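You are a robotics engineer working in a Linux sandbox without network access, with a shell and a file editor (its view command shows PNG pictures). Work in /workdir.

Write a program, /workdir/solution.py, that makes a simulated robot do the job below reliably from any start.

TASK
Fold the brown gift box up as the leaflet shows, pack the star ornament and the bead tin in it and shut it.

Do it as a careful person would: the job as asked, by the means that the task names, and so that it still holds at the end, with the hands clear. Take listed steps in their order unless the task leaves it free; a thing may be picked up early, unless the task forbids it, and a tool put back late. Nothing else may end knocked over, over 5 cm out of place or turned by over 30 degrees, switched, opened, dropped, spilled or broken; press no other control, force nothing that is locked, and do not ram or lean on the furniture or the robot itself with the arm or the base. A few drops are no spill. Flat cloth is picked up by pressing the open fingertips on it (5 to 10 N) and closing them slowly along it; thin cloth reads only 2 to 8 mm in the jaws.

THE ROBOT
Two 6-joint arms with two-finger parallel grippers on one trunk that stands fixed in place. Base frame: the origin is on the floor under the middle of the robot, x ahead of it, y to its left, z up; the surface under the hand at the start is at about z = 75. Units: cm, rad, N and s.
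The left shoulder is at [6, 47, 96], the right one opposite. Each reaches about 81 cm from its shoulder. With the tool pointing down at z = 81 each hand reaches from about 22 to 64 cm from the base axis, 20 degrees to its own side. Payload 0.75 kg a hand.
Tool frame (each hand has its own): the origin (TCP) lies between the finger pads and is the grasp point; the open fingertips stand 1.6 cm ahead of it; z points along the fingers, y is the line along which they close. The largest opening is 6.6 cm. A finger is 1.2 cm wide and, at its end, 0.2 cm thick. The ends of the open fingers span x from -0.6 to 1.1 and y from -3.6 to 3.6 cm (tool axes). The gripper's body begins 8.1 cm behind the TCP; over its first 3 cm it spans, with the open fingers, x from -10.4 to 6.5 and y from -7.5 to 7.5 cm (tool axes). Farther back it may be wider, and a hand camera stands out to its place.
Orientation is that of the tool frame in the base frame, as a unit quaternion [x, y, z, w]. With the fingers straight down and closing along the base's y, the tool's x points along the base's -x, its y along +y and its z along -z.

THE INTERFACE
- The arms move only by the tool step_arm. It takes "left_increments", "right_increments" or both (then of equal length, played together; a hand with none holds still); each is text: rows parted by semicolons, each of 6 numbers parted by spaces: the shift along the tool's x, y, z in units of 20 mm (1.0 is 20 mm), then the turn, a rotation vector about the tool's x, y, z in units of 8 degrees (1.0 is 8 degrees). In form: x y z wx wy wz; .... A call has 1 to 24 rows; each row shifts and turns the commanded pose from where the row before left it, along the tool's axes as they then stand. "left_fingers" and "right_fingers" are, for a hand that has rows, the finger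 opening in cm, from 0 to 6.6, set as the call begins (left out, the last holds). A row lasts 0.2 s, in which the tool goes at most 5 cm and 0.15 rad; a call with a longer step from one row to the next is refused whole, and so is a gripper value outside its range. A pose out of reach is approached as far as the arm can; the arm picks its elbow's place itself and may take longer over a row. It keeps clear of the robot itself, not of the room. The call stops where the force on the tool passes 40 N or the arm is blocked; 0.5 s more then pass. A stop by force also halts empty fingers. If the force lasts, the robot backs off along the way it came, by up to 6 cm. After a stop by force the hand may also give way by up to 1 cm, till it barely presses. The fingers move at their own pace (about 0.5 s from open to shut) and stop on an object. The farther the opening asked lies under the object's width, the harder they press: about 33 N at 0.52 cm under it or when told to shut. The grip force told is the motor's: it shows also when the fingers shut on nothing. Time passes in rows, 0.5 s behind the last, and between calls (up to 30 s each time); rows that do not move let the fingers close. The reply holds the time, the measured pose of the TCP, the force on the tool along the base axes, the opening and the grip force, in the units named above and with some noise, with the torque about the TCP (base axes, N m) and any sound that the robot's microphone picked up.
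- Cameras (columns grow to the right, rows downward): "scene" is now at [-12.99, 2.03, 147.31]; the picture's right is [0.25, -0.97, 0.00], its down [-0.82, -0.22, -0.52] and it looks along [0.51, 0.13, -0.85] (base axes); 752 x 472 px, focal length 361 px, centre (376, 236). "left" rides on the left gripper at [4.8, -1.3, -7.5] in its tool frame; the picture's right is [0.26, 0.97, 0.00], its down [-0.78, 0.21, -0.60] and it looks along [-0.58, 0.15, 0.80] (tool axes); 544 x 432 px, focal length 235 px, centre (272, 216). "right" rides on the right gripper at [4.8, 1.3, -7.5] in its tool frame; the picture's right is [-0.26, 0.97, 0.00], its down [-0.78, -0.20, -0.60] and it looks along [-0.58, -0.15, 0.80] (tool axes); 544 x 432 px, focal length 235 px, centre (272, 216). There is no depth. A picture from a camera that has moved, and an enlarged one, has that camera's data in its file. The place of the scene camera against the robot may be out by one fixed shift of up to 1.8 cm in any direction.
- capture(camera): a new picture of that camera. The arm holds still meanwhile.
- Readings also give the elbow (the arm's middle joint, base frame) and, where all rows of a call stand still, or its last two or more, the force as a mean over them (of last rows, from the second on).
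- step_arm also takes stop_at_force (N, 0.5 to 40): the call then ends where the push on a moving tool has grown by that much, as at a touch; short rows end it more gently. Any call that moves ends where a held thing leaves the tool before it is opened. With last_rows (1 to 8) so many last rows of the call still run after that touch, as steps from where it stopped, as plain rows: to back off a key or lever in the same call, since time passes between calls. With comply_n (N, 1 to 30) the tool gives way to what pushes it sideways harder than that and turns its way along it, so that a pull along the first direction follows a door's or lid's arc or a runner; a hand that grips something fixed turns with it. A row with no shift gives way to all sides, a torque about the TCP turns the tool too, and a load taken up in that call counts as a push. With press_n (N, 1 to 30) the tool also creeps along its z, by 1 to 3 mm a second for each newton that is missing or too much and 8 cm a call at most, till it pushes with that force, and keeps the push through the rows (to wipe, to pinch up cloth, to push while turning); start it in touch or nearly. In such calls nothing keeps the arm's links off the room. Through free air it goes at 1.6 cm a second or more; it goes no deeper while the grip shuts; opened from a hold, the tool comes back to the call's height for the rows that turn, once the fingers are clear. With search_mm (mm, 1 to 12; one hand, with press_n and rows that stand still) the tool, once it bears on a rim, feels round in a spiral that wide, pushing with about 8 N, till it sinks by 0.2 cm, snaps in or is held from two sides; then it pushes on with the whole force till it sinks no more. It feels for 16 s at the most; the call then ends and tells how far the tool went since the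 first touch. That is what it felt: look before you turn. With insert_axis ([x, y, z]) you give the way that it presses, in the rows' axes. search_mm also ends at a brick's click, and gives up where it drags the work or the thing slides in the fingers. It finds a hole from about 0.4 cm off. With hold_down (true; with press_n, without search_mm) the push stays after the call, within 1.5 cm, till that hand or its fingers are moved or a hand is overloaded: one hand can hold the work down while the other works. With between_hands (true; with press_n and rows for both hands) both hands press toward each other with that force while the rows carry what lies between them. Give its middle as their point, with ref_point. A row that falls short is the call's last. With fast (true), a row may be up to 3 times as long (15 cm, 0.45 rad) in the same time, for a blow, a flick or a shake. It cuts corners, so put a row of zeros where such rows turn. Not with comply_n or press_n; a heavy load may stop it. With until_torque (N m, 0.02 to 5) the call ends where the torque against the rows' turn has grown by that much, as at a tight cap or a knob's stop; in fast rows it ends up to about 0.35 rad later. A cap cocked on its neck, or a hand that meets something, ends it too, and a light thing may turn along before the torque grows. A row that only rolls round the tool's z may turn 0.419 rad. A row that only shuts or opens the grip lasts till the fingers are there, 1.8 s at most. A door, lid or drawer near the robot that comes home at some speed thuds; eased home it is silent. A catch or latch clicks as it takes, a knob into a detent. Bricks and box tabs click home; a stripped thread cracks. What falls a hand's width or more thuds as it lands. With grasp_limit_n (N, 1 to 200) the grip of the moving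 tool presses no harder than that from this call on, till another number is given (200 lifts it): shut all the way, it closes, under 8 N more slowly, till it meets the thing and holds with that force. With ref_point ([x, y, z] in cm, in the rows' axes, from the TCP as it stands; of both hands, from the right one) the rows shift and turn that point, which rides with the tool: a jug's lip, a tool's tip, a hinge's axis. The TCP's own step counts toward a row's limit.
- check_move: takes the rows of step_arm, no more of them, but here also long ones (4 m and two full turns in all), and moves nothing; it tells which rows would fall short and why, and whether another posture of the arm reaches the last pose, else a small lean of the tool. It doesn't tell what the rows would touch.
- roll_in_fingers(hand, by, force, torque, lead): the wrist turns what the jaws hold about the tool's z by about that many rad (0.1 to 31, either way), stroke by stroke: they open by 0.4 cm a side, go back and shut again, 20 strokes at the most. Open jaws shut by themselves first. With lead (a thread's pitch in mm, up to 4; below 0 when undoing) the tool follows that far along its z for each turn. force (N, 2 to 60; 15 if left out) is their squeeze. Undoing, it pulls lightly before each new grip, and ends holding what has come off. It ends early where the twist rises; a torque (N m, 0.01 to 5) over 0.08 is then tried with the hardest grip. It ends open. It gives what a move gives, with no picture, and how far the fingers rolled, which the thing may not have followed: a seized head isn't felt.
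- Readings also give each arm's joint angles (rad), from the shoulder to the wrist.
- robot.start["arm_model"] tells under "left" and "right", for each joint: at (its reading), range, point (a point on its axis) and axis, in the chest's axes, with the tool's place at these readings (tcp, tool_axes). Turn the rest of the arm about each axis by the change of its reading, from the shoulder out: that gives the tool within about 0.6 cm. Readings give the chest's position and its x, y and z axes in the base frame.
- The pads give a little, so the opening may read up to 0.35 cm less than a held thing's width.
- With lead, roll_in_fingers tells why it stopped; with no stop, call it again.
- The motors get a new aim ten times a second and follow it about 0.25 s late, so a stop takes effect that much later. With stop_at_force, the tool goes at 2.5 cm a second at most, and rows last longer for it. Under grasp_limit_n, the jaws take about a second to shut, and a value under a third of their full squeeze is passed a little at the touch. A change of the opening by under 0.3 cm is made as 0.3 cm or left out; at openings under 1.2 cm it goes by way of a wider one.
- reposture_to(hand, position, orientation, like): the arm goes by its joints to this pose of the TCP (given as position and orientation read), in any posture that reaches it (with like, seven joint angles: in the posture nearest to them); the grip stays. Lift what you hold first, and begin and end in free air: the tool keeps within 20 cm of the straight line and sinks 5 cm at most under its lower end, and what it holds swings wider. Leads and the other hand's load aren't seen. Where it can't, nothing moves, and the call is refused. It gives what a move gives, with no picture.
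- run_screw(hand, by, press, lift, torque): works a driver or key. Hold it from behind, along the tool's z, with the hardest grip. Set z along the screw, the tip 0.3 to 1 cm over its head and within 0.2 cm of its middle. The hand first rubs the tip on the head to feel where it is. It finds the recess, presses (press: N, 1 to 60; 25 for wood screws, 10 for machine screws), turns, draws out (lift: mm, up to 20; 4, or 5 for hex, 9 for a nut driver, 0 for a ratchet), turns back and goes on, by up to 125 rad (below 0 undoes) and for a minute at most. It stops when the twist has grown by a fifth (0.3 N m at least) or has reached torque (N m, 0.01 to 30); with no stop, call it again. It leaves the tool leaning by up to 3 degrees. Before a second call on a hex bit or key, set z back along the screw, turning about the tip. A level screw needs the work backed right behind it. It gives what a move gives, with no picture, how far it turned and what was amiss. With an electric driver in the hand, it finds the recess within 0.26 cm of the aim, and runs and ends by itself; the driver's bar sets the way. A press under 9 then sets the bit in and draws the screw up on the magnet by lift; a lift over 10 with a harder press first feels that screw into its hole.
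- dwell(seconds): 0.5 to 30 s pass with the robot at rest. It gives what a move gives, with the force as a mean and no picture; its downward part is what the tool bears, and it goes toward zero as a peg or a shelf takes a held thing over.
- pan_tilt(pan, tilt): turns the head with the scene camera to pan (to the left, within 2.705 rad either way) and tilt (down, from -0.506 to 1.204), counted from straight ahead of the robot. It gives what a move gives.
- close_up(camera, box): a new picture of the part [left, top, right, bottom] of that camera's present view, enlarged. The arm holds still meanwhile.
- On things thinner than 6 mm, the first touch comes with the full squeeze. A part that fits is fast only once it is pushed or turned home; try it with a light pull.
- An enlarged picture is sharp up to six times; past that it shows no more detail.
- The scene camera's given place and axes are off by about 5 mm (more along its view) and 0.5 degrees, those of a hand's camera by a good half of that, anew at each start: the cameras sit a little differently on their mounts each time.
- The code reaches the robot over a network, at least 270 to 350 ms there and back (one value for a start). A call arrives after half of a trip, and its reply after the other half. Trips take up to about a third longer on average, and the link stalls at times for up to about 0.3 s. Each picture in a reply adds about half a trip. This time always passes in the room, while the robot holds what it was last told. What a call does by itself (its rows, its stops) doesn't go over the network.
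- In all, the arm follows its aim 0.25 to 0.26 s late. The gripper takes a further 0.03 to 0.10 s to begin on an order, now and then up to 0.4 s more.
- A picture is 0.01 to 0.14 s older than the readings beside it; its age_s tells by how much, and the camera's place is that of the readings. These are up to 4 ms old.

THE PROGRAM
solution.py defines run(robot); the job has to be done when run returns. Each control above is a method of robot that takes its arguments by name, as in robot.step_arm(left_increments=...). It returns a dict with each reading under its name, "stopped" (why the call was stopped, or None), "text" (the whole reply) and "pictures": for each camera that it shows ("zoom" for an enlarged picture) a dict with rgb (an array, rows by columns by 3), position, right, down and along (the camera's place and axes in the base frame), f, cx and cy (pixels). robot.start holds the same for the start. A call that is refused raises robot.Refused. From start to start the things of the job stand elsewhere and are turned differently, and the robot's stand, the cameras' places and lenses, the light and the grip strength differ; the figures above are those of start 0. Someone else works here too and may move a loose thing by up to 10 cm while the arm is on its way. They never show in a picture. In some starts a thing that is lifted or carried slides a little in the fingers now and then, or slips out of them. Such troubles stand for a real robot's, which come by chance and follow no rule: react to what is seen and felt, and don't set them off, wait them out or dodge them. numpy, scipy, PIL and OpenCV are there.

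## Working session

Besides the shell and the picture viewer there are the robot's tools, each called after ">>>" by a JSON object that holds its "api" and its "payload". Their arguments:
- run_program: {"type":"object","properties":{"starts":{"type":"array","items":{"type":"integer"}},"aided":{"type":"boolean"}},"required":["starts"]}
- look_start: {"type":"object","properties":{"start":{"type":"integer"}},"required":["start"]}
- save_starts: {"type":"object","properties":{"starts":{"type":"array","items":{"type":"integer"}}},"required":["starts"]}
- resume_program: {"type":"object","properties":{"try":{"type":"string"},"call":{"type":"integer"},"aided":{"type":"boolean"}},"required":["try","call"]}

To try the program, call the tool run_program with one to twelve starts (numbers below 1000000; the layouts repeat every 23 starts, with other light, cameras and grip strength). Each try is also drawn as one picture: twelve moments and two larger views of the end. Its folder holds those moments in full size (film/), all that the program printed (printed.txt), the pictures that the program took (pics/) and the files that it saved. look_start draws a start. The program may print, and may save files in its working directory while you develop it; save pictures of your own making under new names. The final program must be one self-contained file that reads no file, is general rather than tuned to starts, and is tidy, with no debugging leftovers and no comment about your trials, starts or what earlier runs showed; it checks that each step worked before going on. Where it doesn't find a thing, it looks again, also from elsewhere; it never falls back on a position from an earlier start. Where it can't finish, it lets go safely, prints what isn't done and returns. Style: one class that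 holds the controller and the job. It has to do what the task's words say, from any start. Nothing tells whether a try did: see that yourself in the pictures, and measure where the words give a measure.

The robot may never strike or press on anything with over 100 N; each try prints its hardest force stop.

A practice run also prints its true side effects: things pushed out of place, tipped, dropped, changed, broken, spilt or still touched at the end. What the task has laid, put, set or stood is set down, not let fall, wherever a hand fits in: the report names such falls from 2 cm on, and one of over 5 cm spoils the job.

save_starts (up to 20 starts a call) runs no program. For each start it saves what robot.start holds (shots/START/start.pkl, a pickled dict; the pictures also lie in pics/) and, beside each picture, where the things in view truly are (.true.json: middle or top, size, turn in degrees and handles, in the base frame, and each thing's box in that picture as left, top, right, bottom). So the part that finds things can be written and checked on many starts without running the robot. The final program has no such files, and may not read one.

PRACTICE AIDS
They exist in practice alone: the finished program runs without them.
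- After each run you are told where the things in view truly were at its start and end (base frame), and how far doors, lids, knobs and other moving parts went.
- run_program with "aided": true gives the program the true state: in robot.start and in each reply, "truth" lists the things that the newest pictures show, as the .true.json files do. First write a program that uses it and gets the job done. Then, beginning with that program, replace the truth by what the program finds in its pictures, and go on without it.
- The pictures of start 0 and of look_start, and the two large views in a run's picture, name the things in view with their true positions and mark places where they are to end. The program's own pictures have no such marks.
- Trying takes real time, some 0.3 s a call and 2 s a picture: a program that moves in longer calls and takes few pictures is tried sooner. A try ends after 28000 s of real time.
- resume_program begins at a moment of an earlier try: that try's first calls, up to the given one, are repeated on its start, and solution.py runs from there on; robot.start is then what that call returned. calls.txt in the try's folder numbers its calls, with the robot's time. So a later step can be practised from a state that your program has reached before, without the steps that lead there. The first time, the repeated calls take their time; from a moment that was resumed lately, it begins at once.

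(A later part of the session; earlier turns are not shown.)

```bash
cd /workdir; cat src/c_control.py; cat src/b2_pictures.py
```

```text
# ---------------------------------------------------------------------------- the program

# The estimate holds the box's place, its creases, and the errors of each camera and of the arm that bears it.
PLACE, ANGLES = slice(0, 3), slice(3, 17)
ERRORS = {'left': slice(17, 29), 'right': slice(29, 41), 'scene': slice(41, 47)}
ARM_DOUBT = (.35, .35, .3, .008, .008, .008, .012, .01, .01, .04, .03, .03)
ARM_DRIFT = (.05,) * 3 + (.001,) * 9
SCENE_DOUBT = (1.2,) * 3 + (.01,) * 3
MOVE_COST = 2


class GiftBoxJob:
    """The controller of both arms, the eyes, the planner and the steps of the job.

    A step that goes wrong raises RuntimeError; the hands then let go, the box is looked at and the step is tried anew.
    """

    def __init__(self, robot):
        self.robot, self.reply = robot, robot.start
        self.state = np.zeros(47)
        self.spread = np.diag(np.r_[5, 5, 10, [.3] * 14, ARM_DOUBT, ARM_DOUBT, SCENE_DOUBT] ** 2)
        self.unsure = {}
        self.arms = {hand: Record(command=self.reading(hand), aim=self.joints(hand), trend=np.zeros(6), bias=np.zeros(6),
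                                  load=np.zeros(3), flip=0., gripping=False, holding=False, mount=None)
                     for hand in HANDS}
        self.engaged, self.clicks = [], 0
        self.head = self.mat = self.places = None
        self.obstacles, self.clutter, self.things = [], [], {}
        self.stages, self.chosen = job_stages(), None

    # ------------------------------------------------------------------------ the estimate

    def box(self):
        return lying(self.state[PLACE], MAT_HEIGHT)

    def shape(self):
        return dict(zip(NAMES[1:], self.state[ANGLES]))

    def angle(self, *names):
        return sum(self.shape()[name] for name in names)

    def doubt(self, index, deviation):
        index = np.arange(len(self.state))[index]
        self.spread[index, index] += np.square(deviation)

    def expect(self, angles):
        """Note where creases should come to rest; the next look checks them over their whole range."""
        for name, angle in angles.items():
            self.unsure.setdefault(name, self.angle(name))
            self.state[ANGLES][NAMES.index(name) - 1] = angle

    # ------------------------------------------------------------------------ the arms

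    def reading(self, hand):
        pose = shift(*self.reply[f'{hand}_position'])
        pose[:3, :3] = Rotation.from_quat(self.reply[f'{hand}_orientation']).as_matrix()
        return pose

    def joints(self, hand):
        return backward(hand, self.reading(hand))[0]

    def opening(self, hand):
        return self.reply[f'{hand}_opening']

    def tool(self, hand, joints):
        """Where the tool truly is at these joint readings."""
        error = self.state[ERRORS[hand]]
        return shift(*error[:3]) @ forward(hand, joints + error[6:])[-1]

    def solve(self, hand, tool):
        error = self.state[ERRORS[hand]]
        joints, slack = backward(hand, shift(*-error[:3]) @ tool)
        return joints - error[6:], slack

    def attainable(self, hand, tool):
        joints, slack = self.solve(hand, tool)
        return slack > .25 and joint_margin(joints) > .01

    def tool_for(self, hand, tip):
        return self.box() @ tip @ rz(self.arms[hand].flip) @ TIP_TO_TOOL

    def tip(self, hand, measured=False):
        """The tip frame that a hand aims at, or has got to."""
        tool = self.tool(hand, self.joints(hand) if measured else self.arms[hand].aim)
        return inverse(self.box()) @ tool @ inverse(rz(self.arms[hand].flip) @ TIP_TO_TOOL)

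    def interpolate(self, hand, steps, pace, swing):
        """Joint angles and forces, row by row, for steps that are tip frames or pairs of one and a force."""
        arm = self.arms[hand]
        rows, pose, load = [(arm.aim, arm.load)], self.tool(hand, arm.aim), arm.load
        for step in steps:
            tip, force = step if isinstance(step, tuple) else (step, np.zeros(3))
            goal, force = self.tool_for(hand, tip), self.box()[:3, :3] @ force
            count = max(np.linalg.norm(goal[:3, 3] - pose[:3, 3]) / pace, np.linalg.norm(force - load) / 6,
                        np.degrees(np.linalg.norm(rotation_between(pose, goal))) / swing, 1)
            for part in np.linspace(0, 1, int(np.ceil(count - .05)) + 1)[1:]:
                between = blend(pose, goal, part)
                joints = self.solve(hand, between)[0]
                if not self.attainable(hand, between) or np.abs(joints - rows[-1][0]).max() > 1:
                    raise RuntimeError(f'the {hand} arm cannot reach that far')
                rows.append((joints, load + part * (force - load)))
            pose, load = goal, force
        return rows[1:]

    def compensate(self, hand, joints, force):
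        """The pose to command so that the soft, sticking joints reach their aim and bear the force."""
        arm = self.arms[hand]
        change = joints - arm.aim
        arm.aim, arm.load, arm.trend = joints, force, np.clip(arm.trend + change / .002, -1, 1)
        points, axes = joint_axes(hand, joints)
        place = forward(hand, joints)[-1][:3, 3]
        give = np.cross(axes, place - points) @ force / JOINT_STIFFNESS
        friction = np.array([4, .25 * np.hypot(*(place - SHOULDER[hand])[:2]), 7.5, 3, 2, 6]) * 1e-3
        held = np.clip(np.abs(give) / friction, 0, 1) * (np.abs(change) < .002)
        return forward(hand, joints - arm.bias + give + friction * arm.trend * (1 - held))[-1]

    def call(self, control, **arguments):
        try:
            reply = getattr(self.robot, control)(**arguments)
        except self.robot.Refused as refusal:
            raise RuntimeError(f'{control} was refused: {refusal}') from None
        self.reply = {**self.reply, **reply}
        self.clicks += reply['text'].count('click')
        return reply

    def pause(self, seconds):
        self.call('dwell', seconds=seconds)

    def forget_command(self, hand):
        arm = self.arms[hand]
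        arm.command, arm.aim, arm.trend, arm.load = self.reading(hand), self.joints(hand), np.zeros(6), np.zeros(3)

    def send(self, commands, jaws, **options):
        """Play the commanded poses of one or both hands together; card that is only pushed may slide off the fingers."""
        last, rows = {hand: self.arms[hand].command for hand in commands}, []
        for index in range(max(map(len, commands.values()))):
            goals = {hand: poses[min(index, len(poses) - 1)] for hand, poses in commands.items()}
            count = 1 + int(max(max(np.linalg.norm((goals[hand] - last[hand])[:3, 3]) / 4.9,
                                    np.linalg.norm(rotation_between(last[hand], goals[hand])) / .147) for hand in goals))
            rows += [{hand: blend(last[hand], goals[hand], (k + 1) / count) for hand in goals} for k in range(count)]
            last = goals
        options.update({f'{hand}_fingers': float(np.clip(width, 0, WIDE)) for hand, width in jaws.items() if width is not None})
        for first in range(0, len(rows), 24):
            for hand in commands:
                poses = [row[hand] for row in rows[first:first + 24]]
                options[f'{hand}_increments'] = increments([self.arms[hand].command] + poses)
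                self.arms[hand].command = poses[-1]
            reply = self.call('step_arm', **options)
            slip = re.search(r'row (\d+) \((\w+) hand\): the held thing left', reply['stopped'] or '')
            if slip and not self.arms[slip[2]].holding:
                for hand in commands:
                    self.arms[hand].command = self.reading(hand)
                return self.send({hand: [row[hand] for row in rows[first + int(slip[1]) - 1:]] for hand in commands}, jaws, **options)
            halted = [hand for hand in commands if reply['stopped'] or f'{hand} hand out of reach' in reply['text']]
            for hand in halted:
                self.forget_command(hand)
            if halted:
                raise RuntimeError(reply['stopped'] or 'a move fell short')

    def play(self, rows, jaws, free=False, **options):
        before = {hand: self.arms[hand].aim for hand in rows}
        self.send({hand: [self.compensate(hand, *row) for row in rows[hand]] for hand in rows}, jaws, **options)
        for hand in rows if free else ():
            arm = self.arms[hand]
            miss = np.clip(self.joints(hand) - arm.aim, -.02, .02) * (np.abs(arm.aim - before[hand]) > .01)
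            arm.bias = np.clip(arm.bias + .4 * miss, -.04, .04)

    def go(self, hand, *steps, jaws=None, pace=3., swing=6.5, wait=0, **options):
        """Move one hand; `free` tells that it ends in free air, where its steady miss can be learnt."""
        rows = self.interpolate(hand, steps, pace, swing)
        self.play({hand: rows + rows[-1:] * wait}, {hand: jaws}, **options)

    def go_together(self, paths, pace=3., swing=6.5):
        self.play({hand: self.interpolate(hand, steps, pace, swing) for hand, steps in paths.items()}, {})

    def settle(self, hand, *steps, jaws=None):
        """Move through free air and take out what miss is left."""
        arm = self.arms[hand]
        self.go(hand, *steps, jaws=jaws, free=True)
        self.engaged += [hand] * (hand not in self.engaged)
        for _ in range(3):
            if np.linalg.norm((self.tip(hand, True) - self.tip(hand))[:3, 3]) < .15:
                break
            miss, bias = self.joints(hand) - arm.aim, arm.bias
            arm.trend = np.where(np.abs(miss) > .002, -np.sign(miss), arm.trend)
            arm.bias = bias + .8 * miss
            self.go(hand, steps[-1])
            arm.bias = bias + .3 * miss

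    def grip(self, hand, jaws, rows=3, force=200):
        self.send({hand: [self.arms[hand].command] * rows}, {hand: jaws}, grasp_limit_n=force)

    def seize(self, hand, least=.1, most=.6, force=200):
        """Shut the jaws and make sure that what they hold is as thick as it should be."""
        self.arms[hand].gripping = True
        self.grip(hand, 0, 3 if force > 30 else 8, force)
        if not least < self.opening(hand) < most:
            raise RuntimeError(f'the {hand} jaws hold {self.opening(hand):.1f} cm')
        self.arms[hand].holding = True

    def elbow_room(self, hand, tools, opening):
        """How much nearer to the other arm a hand in these poses might come."""
        other = HANDS[1 - HANDS.index(hand)]
        centres, radii = arm_balls(hand, tools, opening)
        others, other_radii = arm_balls(other, self.tool(other, self.arms[other].aim), self.opening(other))
        gaps = cdist(centres.reshape(-1, 3), others).reshape(centres.shape[:-1] + (-1,)) - other_radii - radii[:, None]
        return gaps.min((-1, -2)) - ARM_GUARD

    def withdraw(self, hand, distance=4.5):
        """Let go and back out along the fingers, as far as there is room."""
        arm = self.arms[hand]
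        if hand not in self.engaged:
            return
        tip, jaws = self.tip(hand), max(2.5, self.opening(hand) + 1.6) if arm.gripping else None
        exits = [pose for pose in [back_off(tip, distance * part) for part in (1, .75, .5)] + [above(tip, 2)]
                 if self.attainable(hand, self.tool_for(hand, pose))]
        arm.gripping = arm.holding = False
        self.engaged.remove(hand)
        if exits:
            clear = max(exits, key=lambda pose: min(.5, self.elbow_room(hand, self.tool_for(hand, pose), jaws or 0)))
            self.go(hand, *[tip] * (2 if jaws else 1), clear, jaws=jaws, free=True)
        else:
            self.grip(hand, jaws)

    def travel(self, hand, goal, jaws=None):
        """Take the tool to a pose by the shortest of some joint-space routes that keeps clear of everything."""
        self.withdraw(hand)
        if not self.attainable(hand, goal):
            raise RuntimeError(f'the {hand} arm cannot reach that far')
        arm = self.arms[hand]

        def escapes(pose):
            home = unit(SHOULDER[hand][:2] - pose[:2, 3])
            poses = [shift(*home * back, up) @ pose for up, back in ((0, 0), (3, 0), (3, 4), (7, 2), (8, 9), (14, 6), (20, 14))]
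            return [self.solve(hand, pose)[0] for pose in poses if self.attainable(hand, pose)]

        end = self.solve(hand, goal)[0]
        starts, ends = escapes(self.tool(hand, arm.aim)) or [arm.aim], escapes(goal)
        routes = np.array([(arm.aim, a, middle, b, end) for a in starts for b in ends
                           for middle in ((a + b) / 2, self.solve(hand, PARKED[hand])[0])])
        samples = np.concatenate([np.linspace(routes[:, k], routes[:, k + 1], count, axis=1)[:, 1:]
                                  for k, count in enumerate((4, 9, 9, 4))], 1)
        tools, opening = self.tool(hand, samples), max(self.opening(hand), jaws or 0)
        between = self.elbow_room(hand, tools, opening)
        gap = np.minimum(between, clearance(*arm_balls(hand, tools, opening), self.obstacles + panel_blocks(self.shape(), self.box())))
        length = np.linalg.norm(np.diff(routes, axis=1), axis=-1).sum(-1)
        for best in np.argsort(length + .1 * (np.maximum(0, 3 - gap) ** 2).sum(-1) + 5 * np.maximum(0, 1 - gap.min(-1)))[:12]:
            if between[best].min() > 2 or self.allowed(hand, samples[best, 2:]):
                break
        else:
            raise RuntimeError(f'the {hand} arm has the other in its way')
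        rows = [joints for a, b in zip(routes[best], routes[best, 1:])
                for joints in np.linspace(a, b, int(np.ceil(np.linalg.norm((b - a) * (1.5, 1.5, 1.2, 1, 1, 1)) / .125 - .01)) + 1)[1:]]
        self.play({hand: [(joints, np.zeros(3)) for joints in rows or [end]]}, {hand: jaws}, free=True)

    def allowed(self, hand, path):
        """Whether the robot's own guard lets a hand pass through these joint angles."""
        arm = self.arms[hand]
        rows = increments([arm.command, *forward(hand, path - arm.bias)[-1]])
        try:
            return 'other arm' not in self.robot.check_move(**{f'{hand}_increments': rows})['text']
        except self.robot.Refused:
            return False

    def parked(self, hand):
        return np.linalg.norm((self.tool(hand, self.arms[hand].aim) - PARKED[hand])[:3, 3]) < 4

    def park(self, hand):
        if not self.parked(hand):
            self.travel(hand, PARKED[hand])


# ---------------------------------------------------------------------------- pictures

# The outlines of the open fingers' ends in the right hand's picture, and the middles of their tips in the tool frame.
FINGER_OUTLINES = np.array([[(150, 211), (191, 185), (200, 203), (192, 245)], [(385, 149), (342, 146), (342, 168), (362, 206)]], float)
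FINGER_TIPS = np.array([(.38, -3.33, 1.6), (.38, 3.33, 1.6)])


def ramp(values, zero, one):
    return np.clip((values - zero) / (one - zero), 0, 1)


def develop(camera, picture):
    """A picture's geometry, and maps of its brightness and of the colours that matter."""
    rgb = cv2.GaussianBlur(picture['rgb'].astype(np.float32), (0, 0), .7) + 4
    red, green, blue = np.moveaxis(np.log(rgb), -1, 0)
    warm, yellow = red - green, red - blue
    grey = ramp(np.abs(warm), .24, .16) * ramp(np.abs(yellow), .3, .2)
    robot = cv2.morphologyEx(((grey > .5) | (rgb.max(-1) < 36)).astype(np.uint8), cv2.MORPH_OPEN, np.ones((5, 5)))
    pose = shift(*picture['position'])
    pose[:3, :3] = np.column_stack([picture[axis] for axis in ('right', 'down', 'along')])
    return Record(camera=camera, pose=pose, focus=picture['f'], centre=np.array([picture['cx'], picture['cy']]) - .5,
                  size=rgb.shape[1::-1], light=rgb.mean(-1), warmth=rgb[..., 0] - rgb[..., 1],
                  card=ramp(yellow, .18, .28) * ramp(warm, -.08, .02) * ramp(warm, .55, .42),
                  green=ramp(warm, -.14, -.26) * ramp(green - blue, -.05, .05),
                  silver=grey * ramp(rgb.mean(-1), 70, 105), red=ramp(warm, .4, .6) * ramp(green - blue, .45, .3),
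                  open=1 - cv2.dilate(robot, np.ones((7, 7))).astype(np.float32))


def project(view, to_camera, points):
    local = apply(to_camera, points)
    return view.centre + view.focus * local[..., :2] / np.maximum(local[..., 2:], .01)


def sample(image, seen):
    if not seen.size:
        return np.zeros(seen.shape[:-1], np.float32)
    flat = np.clip(seen, -9, 9999).astype(np.float32).reshape(len(seen), -1, 2)
    return cv2.remap(image, flat, None, cv2.INTER_LINEAR).reshape(seen.shape[:-1])


def clip_near(outline, near=1.):
    """The part of a polygon that lies in front of the camera."""
    kept = []
    for a, b in zip(outline, np.roll(outline, -1, 0)):
        if a[2] > near:
            kept.append(a)
        if (a[2] > near) != (b[2] > near):
            kept.append(a + (b - a) * (near - a[2]) / (b[2] - a[2]))
    return np.array(kept)


def first_hit(frames, eye, points, own):
    """How far behind each point its line of sight first meets another panel than its own."""
    to_panel = inverse(frames)
    start, end = apply(to_panel, [eye]), apply(to_panel, points)
    part = (np.sign(start[..., 2]) * CARD / 2 - start[..., 2]) / (end[..., 2] - start[..., 2] + 1e-9)
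    x, y = np.moveaxis((start + (end - start) * part[..., None])[..., None, :2], -1, 0)
    a, b = OUTLINES[:, None], np.roll(OUTLINES, -1, 1)[:, None]
    crossed = ((a[..., 1] > y) != (b[..., 1] > y)) & (
        x < a[..., 0] + (b[..., 0] - a[..., 0]) * (y - a[..., 1]) / (b[..., 1] - a[..., 1] + 1e-9))
    hit = (crossed.sum(-1) % 2 == 1) & (part > 0) & (np.arange(len(frames))[:, None] != own)
    return np.where(hit, (part - 1) * np.linalg.norm(points - eye, axis=1), np.inf).min(0)


def edge_scores(view, seen, bare, cut_face):
    """How much each line of pixels looks like the outer edge of a piece of card.

    Against the mat the colour tells. Against other card only the shading does, at both rims of the cut face.
    """
    light, warmth, card, unmasked = (sample(image, seen).mean(-1) for image in (view.light, view.warmth, view.card, view.open))
    level = np.roll(light, 1, 1) + np.roll(light, -1, 1) + 20
    colour = np.maximum(0, (np.roll(warmth, 1, 1) - np.roll(warmth, -1, 1)) / level / .14)
    shade = np.abs(np.roll(light, 1, 1) - np.roll(light, -1, 1)) / level
    shade = shade / (shade + .035) * (1 - np.minimum(colour, 1)) * np.roll(card, 2, 1)
    inner_rim = np.take_along_axis(shade, np.maximum(np.arange(shade.shape[1]) - cut_face, 0), 1)
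    score = np.where(bare[:, None], np.maximum(colour, .3 * (shade + inner_rim)), .6 * (shade + inner_rim)) * (unmasked > .9)
    score[:, :3] = score[:, -1:] = 0
    return score


def camera_mount(view):
    """The pose of a hand's camera in the tool frame, from where it shows the open fingers."""
    mirror = 1 if view.camera == 'right' else -1
    along = unit(np.array([-.5765, -.153 * mirror, .8027]))
    down = unit(np.cross(along, (-.2565 * mirror, .9665, 0)))
    mount = shift(4.82, 1.29 * mirror, -7.45)
    mount[:3, :3] = np.column_stack([np.cross(down, along), down, along])
    brightness, rows, sides = np.ascontiguousarray(np.log(view.light[:, ::mirror] + 6)), [], []
    for outline, tip in zip(FINGER_OUTLINES, FINGER_TIPS * (1, mirror, 1)):
        rim = np.linspace(outline[:-1], outline[1:], 14)[2:-2]
        normal = unit(np.diff(outline, axis=0))[:, ::-1] * (1, -1)
        normal *= np.sign(((rim[0] - outline.mean(0)) * normal).sum(1))[:, None]
        offset = np.zeros(2)
        for span, step in ((22, 1), (1, .2)):
            offsets = offset + grid(*[np.arange(-span, span + .01, step)] * 2)[:, None, None]
            contrast = sample(brightness, offsets + rim + 1.5 * normal) - sample(brightness, offsets + rim - 1.5 * normal)
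            offset = offsets[np.clip(contrast, 0, 1.2).mean((1, 2)).argmax(), 0, 0]
        column, row = outline[1:3].mean(0) + offset
        seen = (np.array([column if mirror > 0 else view.size[0] - 1 - column, row]) - view.centre) / view.focus
        ray = unit(mount[:3, :3] @ np.r_[seen, 1])
        rows.append(np.eye(3) - np.outer(ray, ray))
        sides.append(rows[-1] @ tip)
    mount[:3, 3] += np.clip(np.linalg.solve(sum(rows), sum(sides)) - mount[:3, 3], -.7, .7)
    return mount
```

```bash
cd /workdir; cat src/d_vision.py; cat src/e_planner.py
```

```text
    # ------------------------------------------------------------------------ the eyes

    def camera_pose(self, view):
        error = self.state[ERRORS[view.camera]]
        askew = twist((0, 0, 0), error[3:6])
        if view.camera == 'scene':
            return shift(*error[:3]) @ view.pose @ askew
        mount = self.arms[view.camera].mount
        return self.tool(view.camera, view.joints) @ inverse(TIP_TO_TOOL) @ askew @ TIP_TO_TOOL @ mount

    def pixels(self, view, points):
        return project(view, inverse(self.camera_pose(view)), points)

    def snap(self, camera, around=None):
        """Take a picture; that of the scene camera is enlarged around the given points, else around the box."""
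        if camera == 'scene':
            rims = np.vstack([rim_points(self.shape()), rim_points({**self.shape(), **self.unsure})])
            seen = self.pixels(self.head, apply(self.box(), rims) if around is None else around)
            low, high = seen.min(0) - 14, seen.max(0) + 14
            corners = np.r_[np.maximum(low, 0), np.minimum(high, self.head.size)]
            picture = self.call('close_up', camera=camera, box=[int(value) for value in corners])['pictures']['zoom']
        else:
            picture = self.call('capture', camera=camera)['pictures'][camera]
        view = develop(camera, picture)
        if camera != 'scene':
            view.joints = self.joints(camera)
            if self.arms[camera].mount is None:
                self.arms[camera].mount = camera_mount(view)
        return view

    def evidence(self, view):
        """+1 for card on the mat, -1 for bare mat, 0 for what tells nothing."""
        if self.mat is None:
            return view.card - view.green
        camera, (width, height) = self.camera_pose(view), view.size
        rays = np.c_[(grid(range(0, height, 4), range(0, width, 4))[:, ::-1] + 1.5 - view.centre) / view.focus,
                     np.ones(-(-width // 4) * -(-height // 4))] @ camera[:3, :3].T
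        ground = camera[:3, 3] + rays * ((camera[2, 3] - MAT_HEIGHT) / np.maximum(-rays[:, 2], 1e-3))[:, None]
        free = ((ground[:, :2] > self.mat[0] + 1) & (ground[:, :2] < self.mat[1] - 1)).all(1)
        free &= clearance(ground[:, None], 1., self.clutter) > 0
        free = cv2.resize(free.reshape(-1, -(-width // 4)).astype(np.float32), (width, height))
        return view.card * free - view.green

    def search(self, view, image, points, weights, place, height, spans, steps):
        """The place (x, y, yaw) near a guess where weighted points collect the most from an image, and that sum."""
        camera = inverse(self.camera_pose(view))
        scale = view.focus / max(5., np.linalg.norm(apply(camera, [(*place[:2], height)])))
        for step in steps:
            soft = np.pad(cv2.GaussianBlur(image, (0, 0), max(.5, .4 * step[0] * scale)), 1)
            offsets = grid(*(np.arange(-round(span / size), round(span / size) + 1) * size
                             for span, size in zip(spans, (step[0], *step))))
            scores = []
            for part in np.array_split(offsets, len(offsets) // 2000 + 1):
                seen = project(view, camera @ lying(place + part, height), points)
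                column, row = np.moveaxis(np.clip(np.rint(seen), -1, view.size).astype(int) + 1, -1, 0)
                scores.append(soft[row, column] @ weights)
            scores = np.concatenate(scores)
            best = np.argmax(scores - .002 * np.linalg.norm(offsets / (1, 1, 5), axis=1) / step[0] ** .5)
            place, spans = place + offsets[best], (step[0], step[0], min(spans[2], step[1]))
        return place, scores[best]

    def sight_box(self, view, spans):
        """Find the box roughly by its silhouette and pull the estimate toward it; tells how well it matched."""
        shape, camera = self.shape(), self.camera_pose(view)
        bare = np.isinf(first_hit(panel_frames(shape), (inverse(self.box()) @ camera)[:3, 3], rim_points(shape, -.5), -1))
        points = np.vstack([rim_points(shape, inset)[bare] for inset in (.5, -.5)])
        steps = [step for step in ((1.6, 6), (.6, 2), (.25, .8)) if step[0] < spans[0] / 2]
        place, score = self.search(view, self.evidence(view), points, np.repeat((1, -1), bare.sum()) / len(points),
                                   self.state[PLACE].copy(), MAT_HEIGHT, spans, steps)
        if view.camera == 'scene':
            self.state[PLACE] = place
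            return score
        rays, prior = apply(inverse(camera) @ lying(place, MAT_HEIGHT), points), (self.state.copy(), inverse(self.spread))
        inside = (np.abs(project(view, np.eye(4), rays) / view.size - .5) < .5).all(1)
        for _ in range(3):
            camera, model = self.camera_pose(view), apply(self.box(), points[inside])
            ways = [unit(np.cross(rays[inside] @ camera[:3, :3].T, camera[:3, axis])) for axis in (0, 1)]
            self.update([(self.sensitivity(view, model, across, 0), ((camera[:3, 3] - model) * across).sum(1), np.ones(len(model)))
                         for across in ways], *prior)
        return score

    def sensitivity(self, view, points, across, panels):
        """How far points of the box seem to move along `across` for each number of the estimate."""
        def about(pivots, axes):
            return np.einsum('ni,nki->nk', across, np.cross(axes, points[:, None] - pivots))

        frames, camera = self.box() @ panel_frames(self.shape()), self.camera_pose(view)
        rates = np.zeros((len(points), len(self.state)))
        rates[:, PLACE] = np.c_[across[:, :2], np.radians(about(frames[0, :3, 3], [(0, 0, 1)]))]
        rates[:, ANGLES] = np.radians(about(frames[1:, :3, 3], frames[1:, :3, 0])) * CARRIES[panels, 1:]
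        if view.camera == 'scene':
            rates[:, ERRORS['scene']] = -np.c_[across, about(camera[:3, 3], camera[:3, :3].T)]
        else:
            error = self.state[ERRORS[view.camera]]
            tips = self.tool(view.camera, view.joints) @ inverse(TIP_TO_TOOL)
            pivots, axes = joint_axes(view.camera, view.joints + error[6:])
            rates[:, ERRORS[view.camera]] = -np.c_[across, about(tips[:3, 3], tips[:3, :3].T), about(pivots + error[:3], axes)]
        return rates

    def update(self, rows, prior, information):
        """One Gauss-Newton step on rows of (sensitivity, offset, weight); gives the new information matrix."""
        rates, offsets, weights = (np.concatenate(part) for part in zip(*rows))
        total = information + rates.T @ (rates * weights[:, None])
        self.state += np.linalg.solve(total, rates.T @ (weights * offsets) + information @ (prior - self.state))
        return total

    def edges(self, view, shape, panels, reach):
        """Look for the visible outline pieces of some panels within about `reach` of where they should be."""
        camera, frames = self.camera_pose(view), self.box() @ panel_frames(shape)
        eye, chosen = camera[:3, 3], np.flatnonzero(panels[PIECES.panel])
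        frame = frames[PIECES.panel[chosen]]
        along, outward, points = (np.einsum('nij,nj->ni', frame[:, :3, :3], part[chosen])
                                  for part in (PIECES.along, PIECES.outward, PIECES.centre))
        points = points + frame[:, :3, 3]
        across = unit(np.cross(along, points - eye))
        across *= np.sign((across * outward).sum(1))[:, None]
        slant = (frame[:, :3, 2] * across).sum(1)
        points = points + frame[:, :3, 2] * np.sign(slant)[:, None] * CARD / 2
        cut_face = CARD * np.abs(slant) * (((eye - points) * outward).sum(1) > 0)
        depth = first_hit(frames, eye, points + .06 * across, PIECES.panel[chosen])
        distance, bare = (points - eye) @ camera[:3, 2], np.isinf(depth)
        inside = (np.abs(project(view, inverse(camera), points) / view.size - .5) < .485).all(1)
        keep = inside & (distance > 3) & (depth > -.25) & (bare | ~PIECES.crease[chosen])
        chosen, points, along, across, cut_face, distance, bare = (
            part[keep] for part in (chosen, points, along, across, cut_face, distance, bare))
        step = np.maximum(.06, distance / view.focus)[:, None]
        count = int(np.clip(2.2 * reach / .06, 3, 18)) + 7
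        offsets = np.arange(-count, count + 1) * step
        lines = points[:, None] + along[:, None] * (PIECES.size[chosen, None] * np.linspace(-.4, .4, 6))[..., None]
        seen = project(view, inverse(camera), lines[:, None] + (offsets[..., None] * across[:, None])[:, :, None])
        score = edge_scores(view, seen, bare, np.rint(cut_face[:, None] / step).astype(int))
        peak = (score[:, 1:-1] >= score[:, :-2]) & (score[:, 1:-1] > score[:, 2:])
        gated = score[:, 1:-1] * peak * np.exp(-.5 * (offsets[:, 1:-1] / np.maximum(reach, 1.2 * step)) ** 2)
        rows, best = np.arange(len(score)), gated.argmax(1) + 1
        before, at, after = (score[rows, best + k] for k in (-1, 0, 1))
        offset = offsets[rows, best] + step[:, 0] * np.clip(.5 * (before - after) / np.minimum(before - 2 * at + after, -1e-6), -.5, .5)
        return Record(panel=PIECES.panel[chosen], size=PIECES.size[chosen], points=points, across=across, offset=offset,
                      strength=np.minimum(gated.max(1, initial=0), 1), pixel=distance / view.focus,
                      open=sample(view.open, seen[:, count]).mean(1) > .9)

    def fit(self, views, panels, reaches):
        """Refine the whole estimate on the edges of some panels; gives the new information matrix."""
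        prior, information = self.state.copy(), inverse(self.spread)
        for reach in reaches:
            rows = []
            for view in views:
                found = self.edges(view, self.shape(), panels, reach)
                weight = found.size * (found.strength > .2) * found.strength / (.15 ** 2 + (1.5 * found.pixel) ** 2)
                weight /= 1 + (found.offset / (reach / 2.5 + found.pixel / 2)) ** 2
                rows.append((self.sensitivity(view, found.points, found.across, found.panel), found.offset, weight))
            total = self.update(rows, prior, information)
        return total

    def coverage(self, view, shape, evidence):
        """The evidence for card inside the box's outline, in square cm."""
        corners = apply(self.box() @ panel_frames(shape), np.pad(OUTLINES, ((0, 0), (0, 0), (0, 1))))
        camera = inverse(self.camera_pose(view))
        mask = np.zeros(evidence.shape, np.uint8)
        for outline in apply(camera, corners):
            outline = clip_near(outline)
            if len(outline):
                cv2.fillPoly(mask, [np.rint(8 * project(view, np.eye(4), outline)).astype(np.int32)], 1, shift=3)
        distance = np.linalg.norm(apply(camera, self.box()[None, :3, 3]))
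        return cv2.sumElems(evidence * mask)[0] * (distance / view.focus) ** 2

    def scan(self, views):
        """Try the unsure creases at all their angles, from how they should be and from how they were; keep the best."""
        names, expected = [name for name in NAMES if name in self.unsure], self.shape()
        evidence = [self.evidence(view) for view in views]

        def support(creases, shape):
            panels = CARRIES[:, [NAMES.index(name) for name in creases]].any(1)
            total = -sum(min(abs(shape[name] - expected[name]), 20) for name in names) / 10
            for view, image in zip(views, evidence):
                found = self.edges(view, shape, panels, .12)
                total += (found.size * found.open * (found.strength - .3)).sum() + .5 * self.coverage(view, shape, image)
            return total

        def improve(shape):
            for name in [name for name in names if name != 'top'] * min(len(names), 2):
                shape = max(({**shape, name: angle} for angle in np.arange(-12, 97, 2.5)), key=partial(support, [name]))
            return shape

        starts = [expected, {**expected, **self.unsure}][:len(names)]
        self.state[ANGLES] = list(max(map(improve, starts), key=partial(support, names)).values())

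    def refit(self, views, released=False):
        """Bring the estimate up to date from pictures taken while the box lay still, held or released."""
        self.doubt(PLACE, (1, 1, 3))
        self.doubt(ANGLES, [12. if name in self.unsure and name != 'top' else 1.5 for name in NAMES[1:]])
        for view in views:
            self.doubt(ERRORS[view.camera], 0 if view.camera == 'scene' else ARM_DRIFT)
        if released and self.unsure:
            self.fit(views, ~CARRIES[:, [NAMES.index(name) for name in self.unsure]].any(1), (.5, .3, .2))
            self.scan(views)
            self.unsure = {}
        self.spread = inverse(self.fit(views, np.ones(len(NAMES), bool), (.5, .35, .25, .18, .14, .14)))

    def look_down(self):
        """A picture from the head in which the box has been sighted, and whether the box lay where it was thought to."""
        stayed = True
        for _ in range(3):
            before, view = self.state[PLACE].copy(), self.snap('scene')
            self.sight_box(view, (13, 13, 30))
            if np.abs((self.state[PLACE] - before) / (1.5, 1.5, 5)).max() < 1:
                break
            stayed = False
        return view, stayed

    def survey(self):
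        """Find the mat and what else lies on it; whatever is beyond its sides counts as occupied."""
        self.head = view = develop('scene', self.call('capture', camera='scene')['pictures']['scene'])
        xs, ys = np.arange(18, 90, .5), np.arange(-75, 55, .5)
        seen = self.pixels(view, grid(xs, ys, [MAT_HEIGHT])).reshape(len(xs), len(ys), 2)
        green = cv2.morphologyEx((sample(view.green, seen) > .5).astype(np.uint8), cv2.MORPH_CLOSE, np.ones((3, 3)))
        _, labels, stats, _ = cv2.connectedComponentsWithStats(green)
        rows, columns = np.nonzero(green.astype(bool) & (stats[labels, cv2.CC_STAT_AREA] > 200))
        if not len(rows):
            return False
        self.mat = np.percentile(np.c_[xs[rows], ys[columns]], (.3, 99.7), axis=0)
        (near, right), (far, left) = self.mat
        self.clutter = []
        if self.state[PLACE].any():
            ground = grid(xs, ys, [MAT_HEIGHT])
            rays = unit(ground - self.camera_pose(view)[:3, 3])
            box = clearance((ground[:, None] - rays[:, None] * np.arange(0, 26, 1.5)[:, None]), 1.1,
                            panel_blocks(self.shape(), self.box())) < 0
            other = ((ground[:, :2] > self.mat[0] + .7) & (ground[:, :2] < (min(far, 62), left - .7))).all(1) & ~box
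            other = other.reshape(green.shape) & ~green.astype(bool)
            other = cv2.morphologyEx(other.astype(np.uint8), cv2.MORPH_OPEN, np.ones((5, 5)))
            for contour in cv2.findContours(other, cv2.RETR_EXTERNAL, cv2.CHAIN_APPROX_SIMPLE)[0]:
                centre, size, yaw = cv2.minAreaRect(np.c_[xs[contour[:, 0, 1]], ys[contour[:, 0, 0]]].astype(np.float32))
                half = np.array(size) / 2 + .3
                self.clutter.append(block((*-half, -1), (*half, 2.4), shift(*centre, MAT_HEIGHT) @ rz(yaw)))
        self.obstacles = self.clutter + [
            block((-99, -199, 0), (19, 199, 84.5)), block((72, -199, 0), (199, 199, 140)),
            block((30, -199, 0), (199, right - 2, 85)), block((0, left + 1, 0), (199, 199, 81))]
        return True

    def find_thing(self, name, view, guess, spans):
        """Where the star or the tin is seen, with the height that it stands at, or None."""
        thing = THINGS[name]
        turns = 36 if name == 'star ornament' else 0
        place, height = np.array(guess, float), MAT_HEIGHT + BOARD_HEIGHT
        for steps in ([(.7, 12), (.2, 4)], [(.2, 3), (.07, 1)]):
            place, score = self.search(view, getattr(view, thing.colour), *thing.marks, place, height, (*spans, turns), steps)
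            height, spans, turns = self.floor(place), (.8, .8), min(turns, 6)
        return Record(place=place, height=height, score=score) if score > .45 else None

    def floor(self, place):
        """The height of what lies under a place: the base of the box, the board or the mat."""
        point = np.array([(*place[:2], MAT_HEIGHT)])
        if np.abs(apply(inverse(self.box()), point)[0, :2]).max() < 7.6:
            return MAT_HEIGHT + CARD
        boards = [part for part in self.clutter if part[2][:2].max() > 6.5]
        return MAT_HEIGHT + BOARD_HEIGHT * (clearance(point, 0, boards) < 0)

    # ------------------------------------------------------------------------ the planner

    def strain(self, hand, places, task, obstacles=None):
        """What each way of doing a task costs a hand, with the box at each of the places."""
        balls, costs = hand_balls(task.opening), []
        for some in np.array_split(places, task.tools.size * len(places) // 500000 + 1):
            tools = lying(some, MAT_HEIGHT)[:, None, None] @ task.tools
            joints, slack = self.solve(hand, tools)
            cost = (task.costs + shortfall(joint_margin(joints).min(-1) - .03, .25) + shortfall(slack.min(-1) - task.slack, 2.5)
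                    + .1 * np.abs(joints[..., 5]).max(-1) + BARRED * (np.abs(np.diff(joints, axis=-2)) > 3.3).any((-1, -2)))
            viable = cost < BARRED
            centres = apply(tools[viable], balls[:, :3])
            off_mat = ((centres[..., -2:, 0] < self.mat[0, 0] + 1) & (centres[..., -2:, 2] < MAT_HEIGHT + 1.3)).any((-1, -2))
            cost[viable] += shortfall(clearance(centres, balls[:, 3], obstacles or self.obstacles).min(-1) + .2, 1.5) + BARRED * off_mat
            costs.append(cost)
        return np.vstack(costs)

    def crowding(self, places, shape):
        """What it costs that the box comes near other things, or that its base leaves the mat."""
        rim = apply(lying(places, MAT_HEIGHT), rim_points(shape))
        return (shortfall(clearance(rim, 0, self.obstacles) - .3, 1.2)
                + shortfall(rim[..., PIECES.panel == 0, 0].min(-1) - self.mat[0, 0] + 3.5, 3.5))

    def passage(self):
        """What it costs to slide the box to each of the places."""
        here = self.state[PLACE]
        costs = self.crowding(np.linspace(here, self.places, 6), self.shape())
        return np.maximum(0, costs[1:].max(0) - costs[0]) + np.linalg.norm((self.places - here) / (20, 20, 60), axis=1)

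    def weigh(self, key, places):
        """The cost of a stage for each place of the box, leading hand and way, and the other hand's best ways."""
        first, *others = self.stages[key].tasks
        costs = np.stack([self.strain(hand, places, first) for hand in HANDS], 1)
        partners = np.zeros((len(others),) + costs.shape, np.int16)
        middle = lying(places.mean(0), MAT_HEIGHT)
        for lead, (hand, other) in enumerate((HANDS, HANDS[::-1])):
            for number, task in enumerate(others):
                helping = self.strain(other, places, task)
                mine, theirs = (part.min(0) < part.min() + 6 for part in (costs[:, lead], helping))
                clash = shortfall(arm_gaps(arm_balls(hand, middle @ first.tools[mine, -number:], first.opening),
                                           arm_balls(other, middle @ task.tools[theirs], task.opening)) - ARM_GUARD, 3.5)
                costs[:, lead, ~mine] += BARRED
                for row, offers in enumerate(helping[:, theirs]):
                    costs[row, lead, mine] += (clash + offers).min(1)
                    partners[number, row, lead, mine] = np.flatnonzero(theirs)[(clash + offers).argmin(1)]
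        return costs, partners

    def plan(self):
        """Work out, from the last stage backward, what each place of the box is worth for the rest of the job."""
        (near, right), (_, left) = self.mat
        places = grid(np.arange(near + 6, near + 23, 2), np.arange(max(right + 15, -28), min(left - 15, 28), 1.5),
                      180 * round(self.state[2] / 180) + np.arange(-37.5, 55, 7.5))
        crowding = {key: self.crowding(places, stage.shape) for key, stage in self.stages.items()}
        self.places = places[np.min(list(crowding.values()), 0) < BARRED]
        later = np.zeros(len(self.places))
        for key, stage in reversed(self.stages.items()):
            crowding = self.crowding(self.places, stage.shape)
            stage.later, stage.table = later, np.full((len(self.places),) + stage.used.shape, 3. * BARRED)
            stage.table[crowding < BARRED] = self.weigh(key, self.places[crowding < BARRED])[0]
            stage.table += crowding[:, None, None]
            worth = stage.table.min((1, 2)) + later
            later = np.minimum(worth - worth.min(), MOVE_COST)

    def choose(self, key, extra=0., held=None):
        """The hands and ways for a stage with the box where it is, and their cost; a way that has failed loses favour."""
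        stage = self.stages[key]
        costs, partners = self.weigh(key, self.state[None, PLACE])
        costs = costs[0] + extra + stage.used
        lead, option = held.index if held else np.unravel_index(costs.argmin(), costs.shape)
        ways = [way_of(stage.tasks[0], lead, option)]
        ways += [way_of(task, 1 - lead, partner[0, lead, option]) for task, partner in zip(stage.tasks[1:], partners)]
        return ways, costs[lead, option]

    def begin(self, key, extra=0.):
        """Move the box first if that pays, then share the stage's tasks out between the hands."""
        stage = self.stages[key]
        worth = (stage.table + extra).min((1, 2)) + stage.later
        for price in (MOVE_COST, 3 * MOVE_COST, BARRED, None):
            ways, cost = self.choose(key, extra)
            nearest = np.linalg.norm((self.places - self.state[PLACE]) / (1, 1, 4), axis=1).argmin()
            if price is None or not self.move_box(worth, cost + stage.later[nearest] - price):
                break
        self.chosen = key, ways[0].index
        return ways

    def move_box(self, worth, bid):
        """Take the box by a standing wall to a better place, if there is one that is worth less than the bid."""
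        walls = ['front'] if self.locked() else [name for name in ('right side', 'left side') if self.angle(name) > 62]
        if worth.min() >= bid or not walls:
            return False
        self.survey()
        worth, offers = worth + self.passage(), []
        for name in walls:
            grips = holding_front() if name == 'front' else carrying(name, self.angle(name))
            for lead, hand in enumerate(HANDS):
                effort = np.maximum(self.strain(hand, self.places, grips), self.strain(hand, self.state[None, PLACE], grips))
                costs = (worth[:, None] + effort / 3 + BARRED * (effort > BARRED)).min(0)
                offers.append((costs.min(), name, way_of(grips, lead, costs.argmin())))
        cost, name, way = min(offers, key=lambda offer: offer[0])
        if cost >= bid + 1:
            return False
        if name == 'front':
            self.hold_front(way)
        else:
            self.take(way, lambda: side_grip(name, way, self.angle(name)))
        self.haul(way.hand, worth - self.passage())
        self.review()
        return True

    def haul(self, hand, worth, lift=.3):
        """Slide the box, held by a wall, to the best of the places that this grip can take it to."""
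        tip, here = self.tip(hand), self.state[PLACE].copy()
        tool = tip @ rz(self.arms[hand].flip) @ TIP_TO_TOOL
        grip = Record(tools=np.array([[tool, back_off(tool, 4)]]), costs=0, opening=1, slack=.5)
        effort = self.strain(hand, self.places, grip)[:, 0]
        swing = np.abs(self.solve(hand, lying(self.places, MAT_HEIGHT) @ tool)[0] - self.arms[hand].aim).max(1)
        there = self.places[np.argmin(worth + self.passage() + effort / 3 + BARRED * ((effort > BARRED) | (swing > 2.5)))]
        path = inverse(self.box()) @ lying(np.linspace(here, there, 4), MAT_HEIGHT) @ tip
        try:
            self.go(hand, *above(path, lift), path[-1], pace=1.5, swing=4)
        finally:
            moved = inverse(self.box()) @ self.tool(hand, self.arms[hand].aim) @ inverse(tool)
            self.state[PLACE] = np.r_[place_of(self.box() @ moved)[:2], here[2] + place_of(moved)[2]]
```

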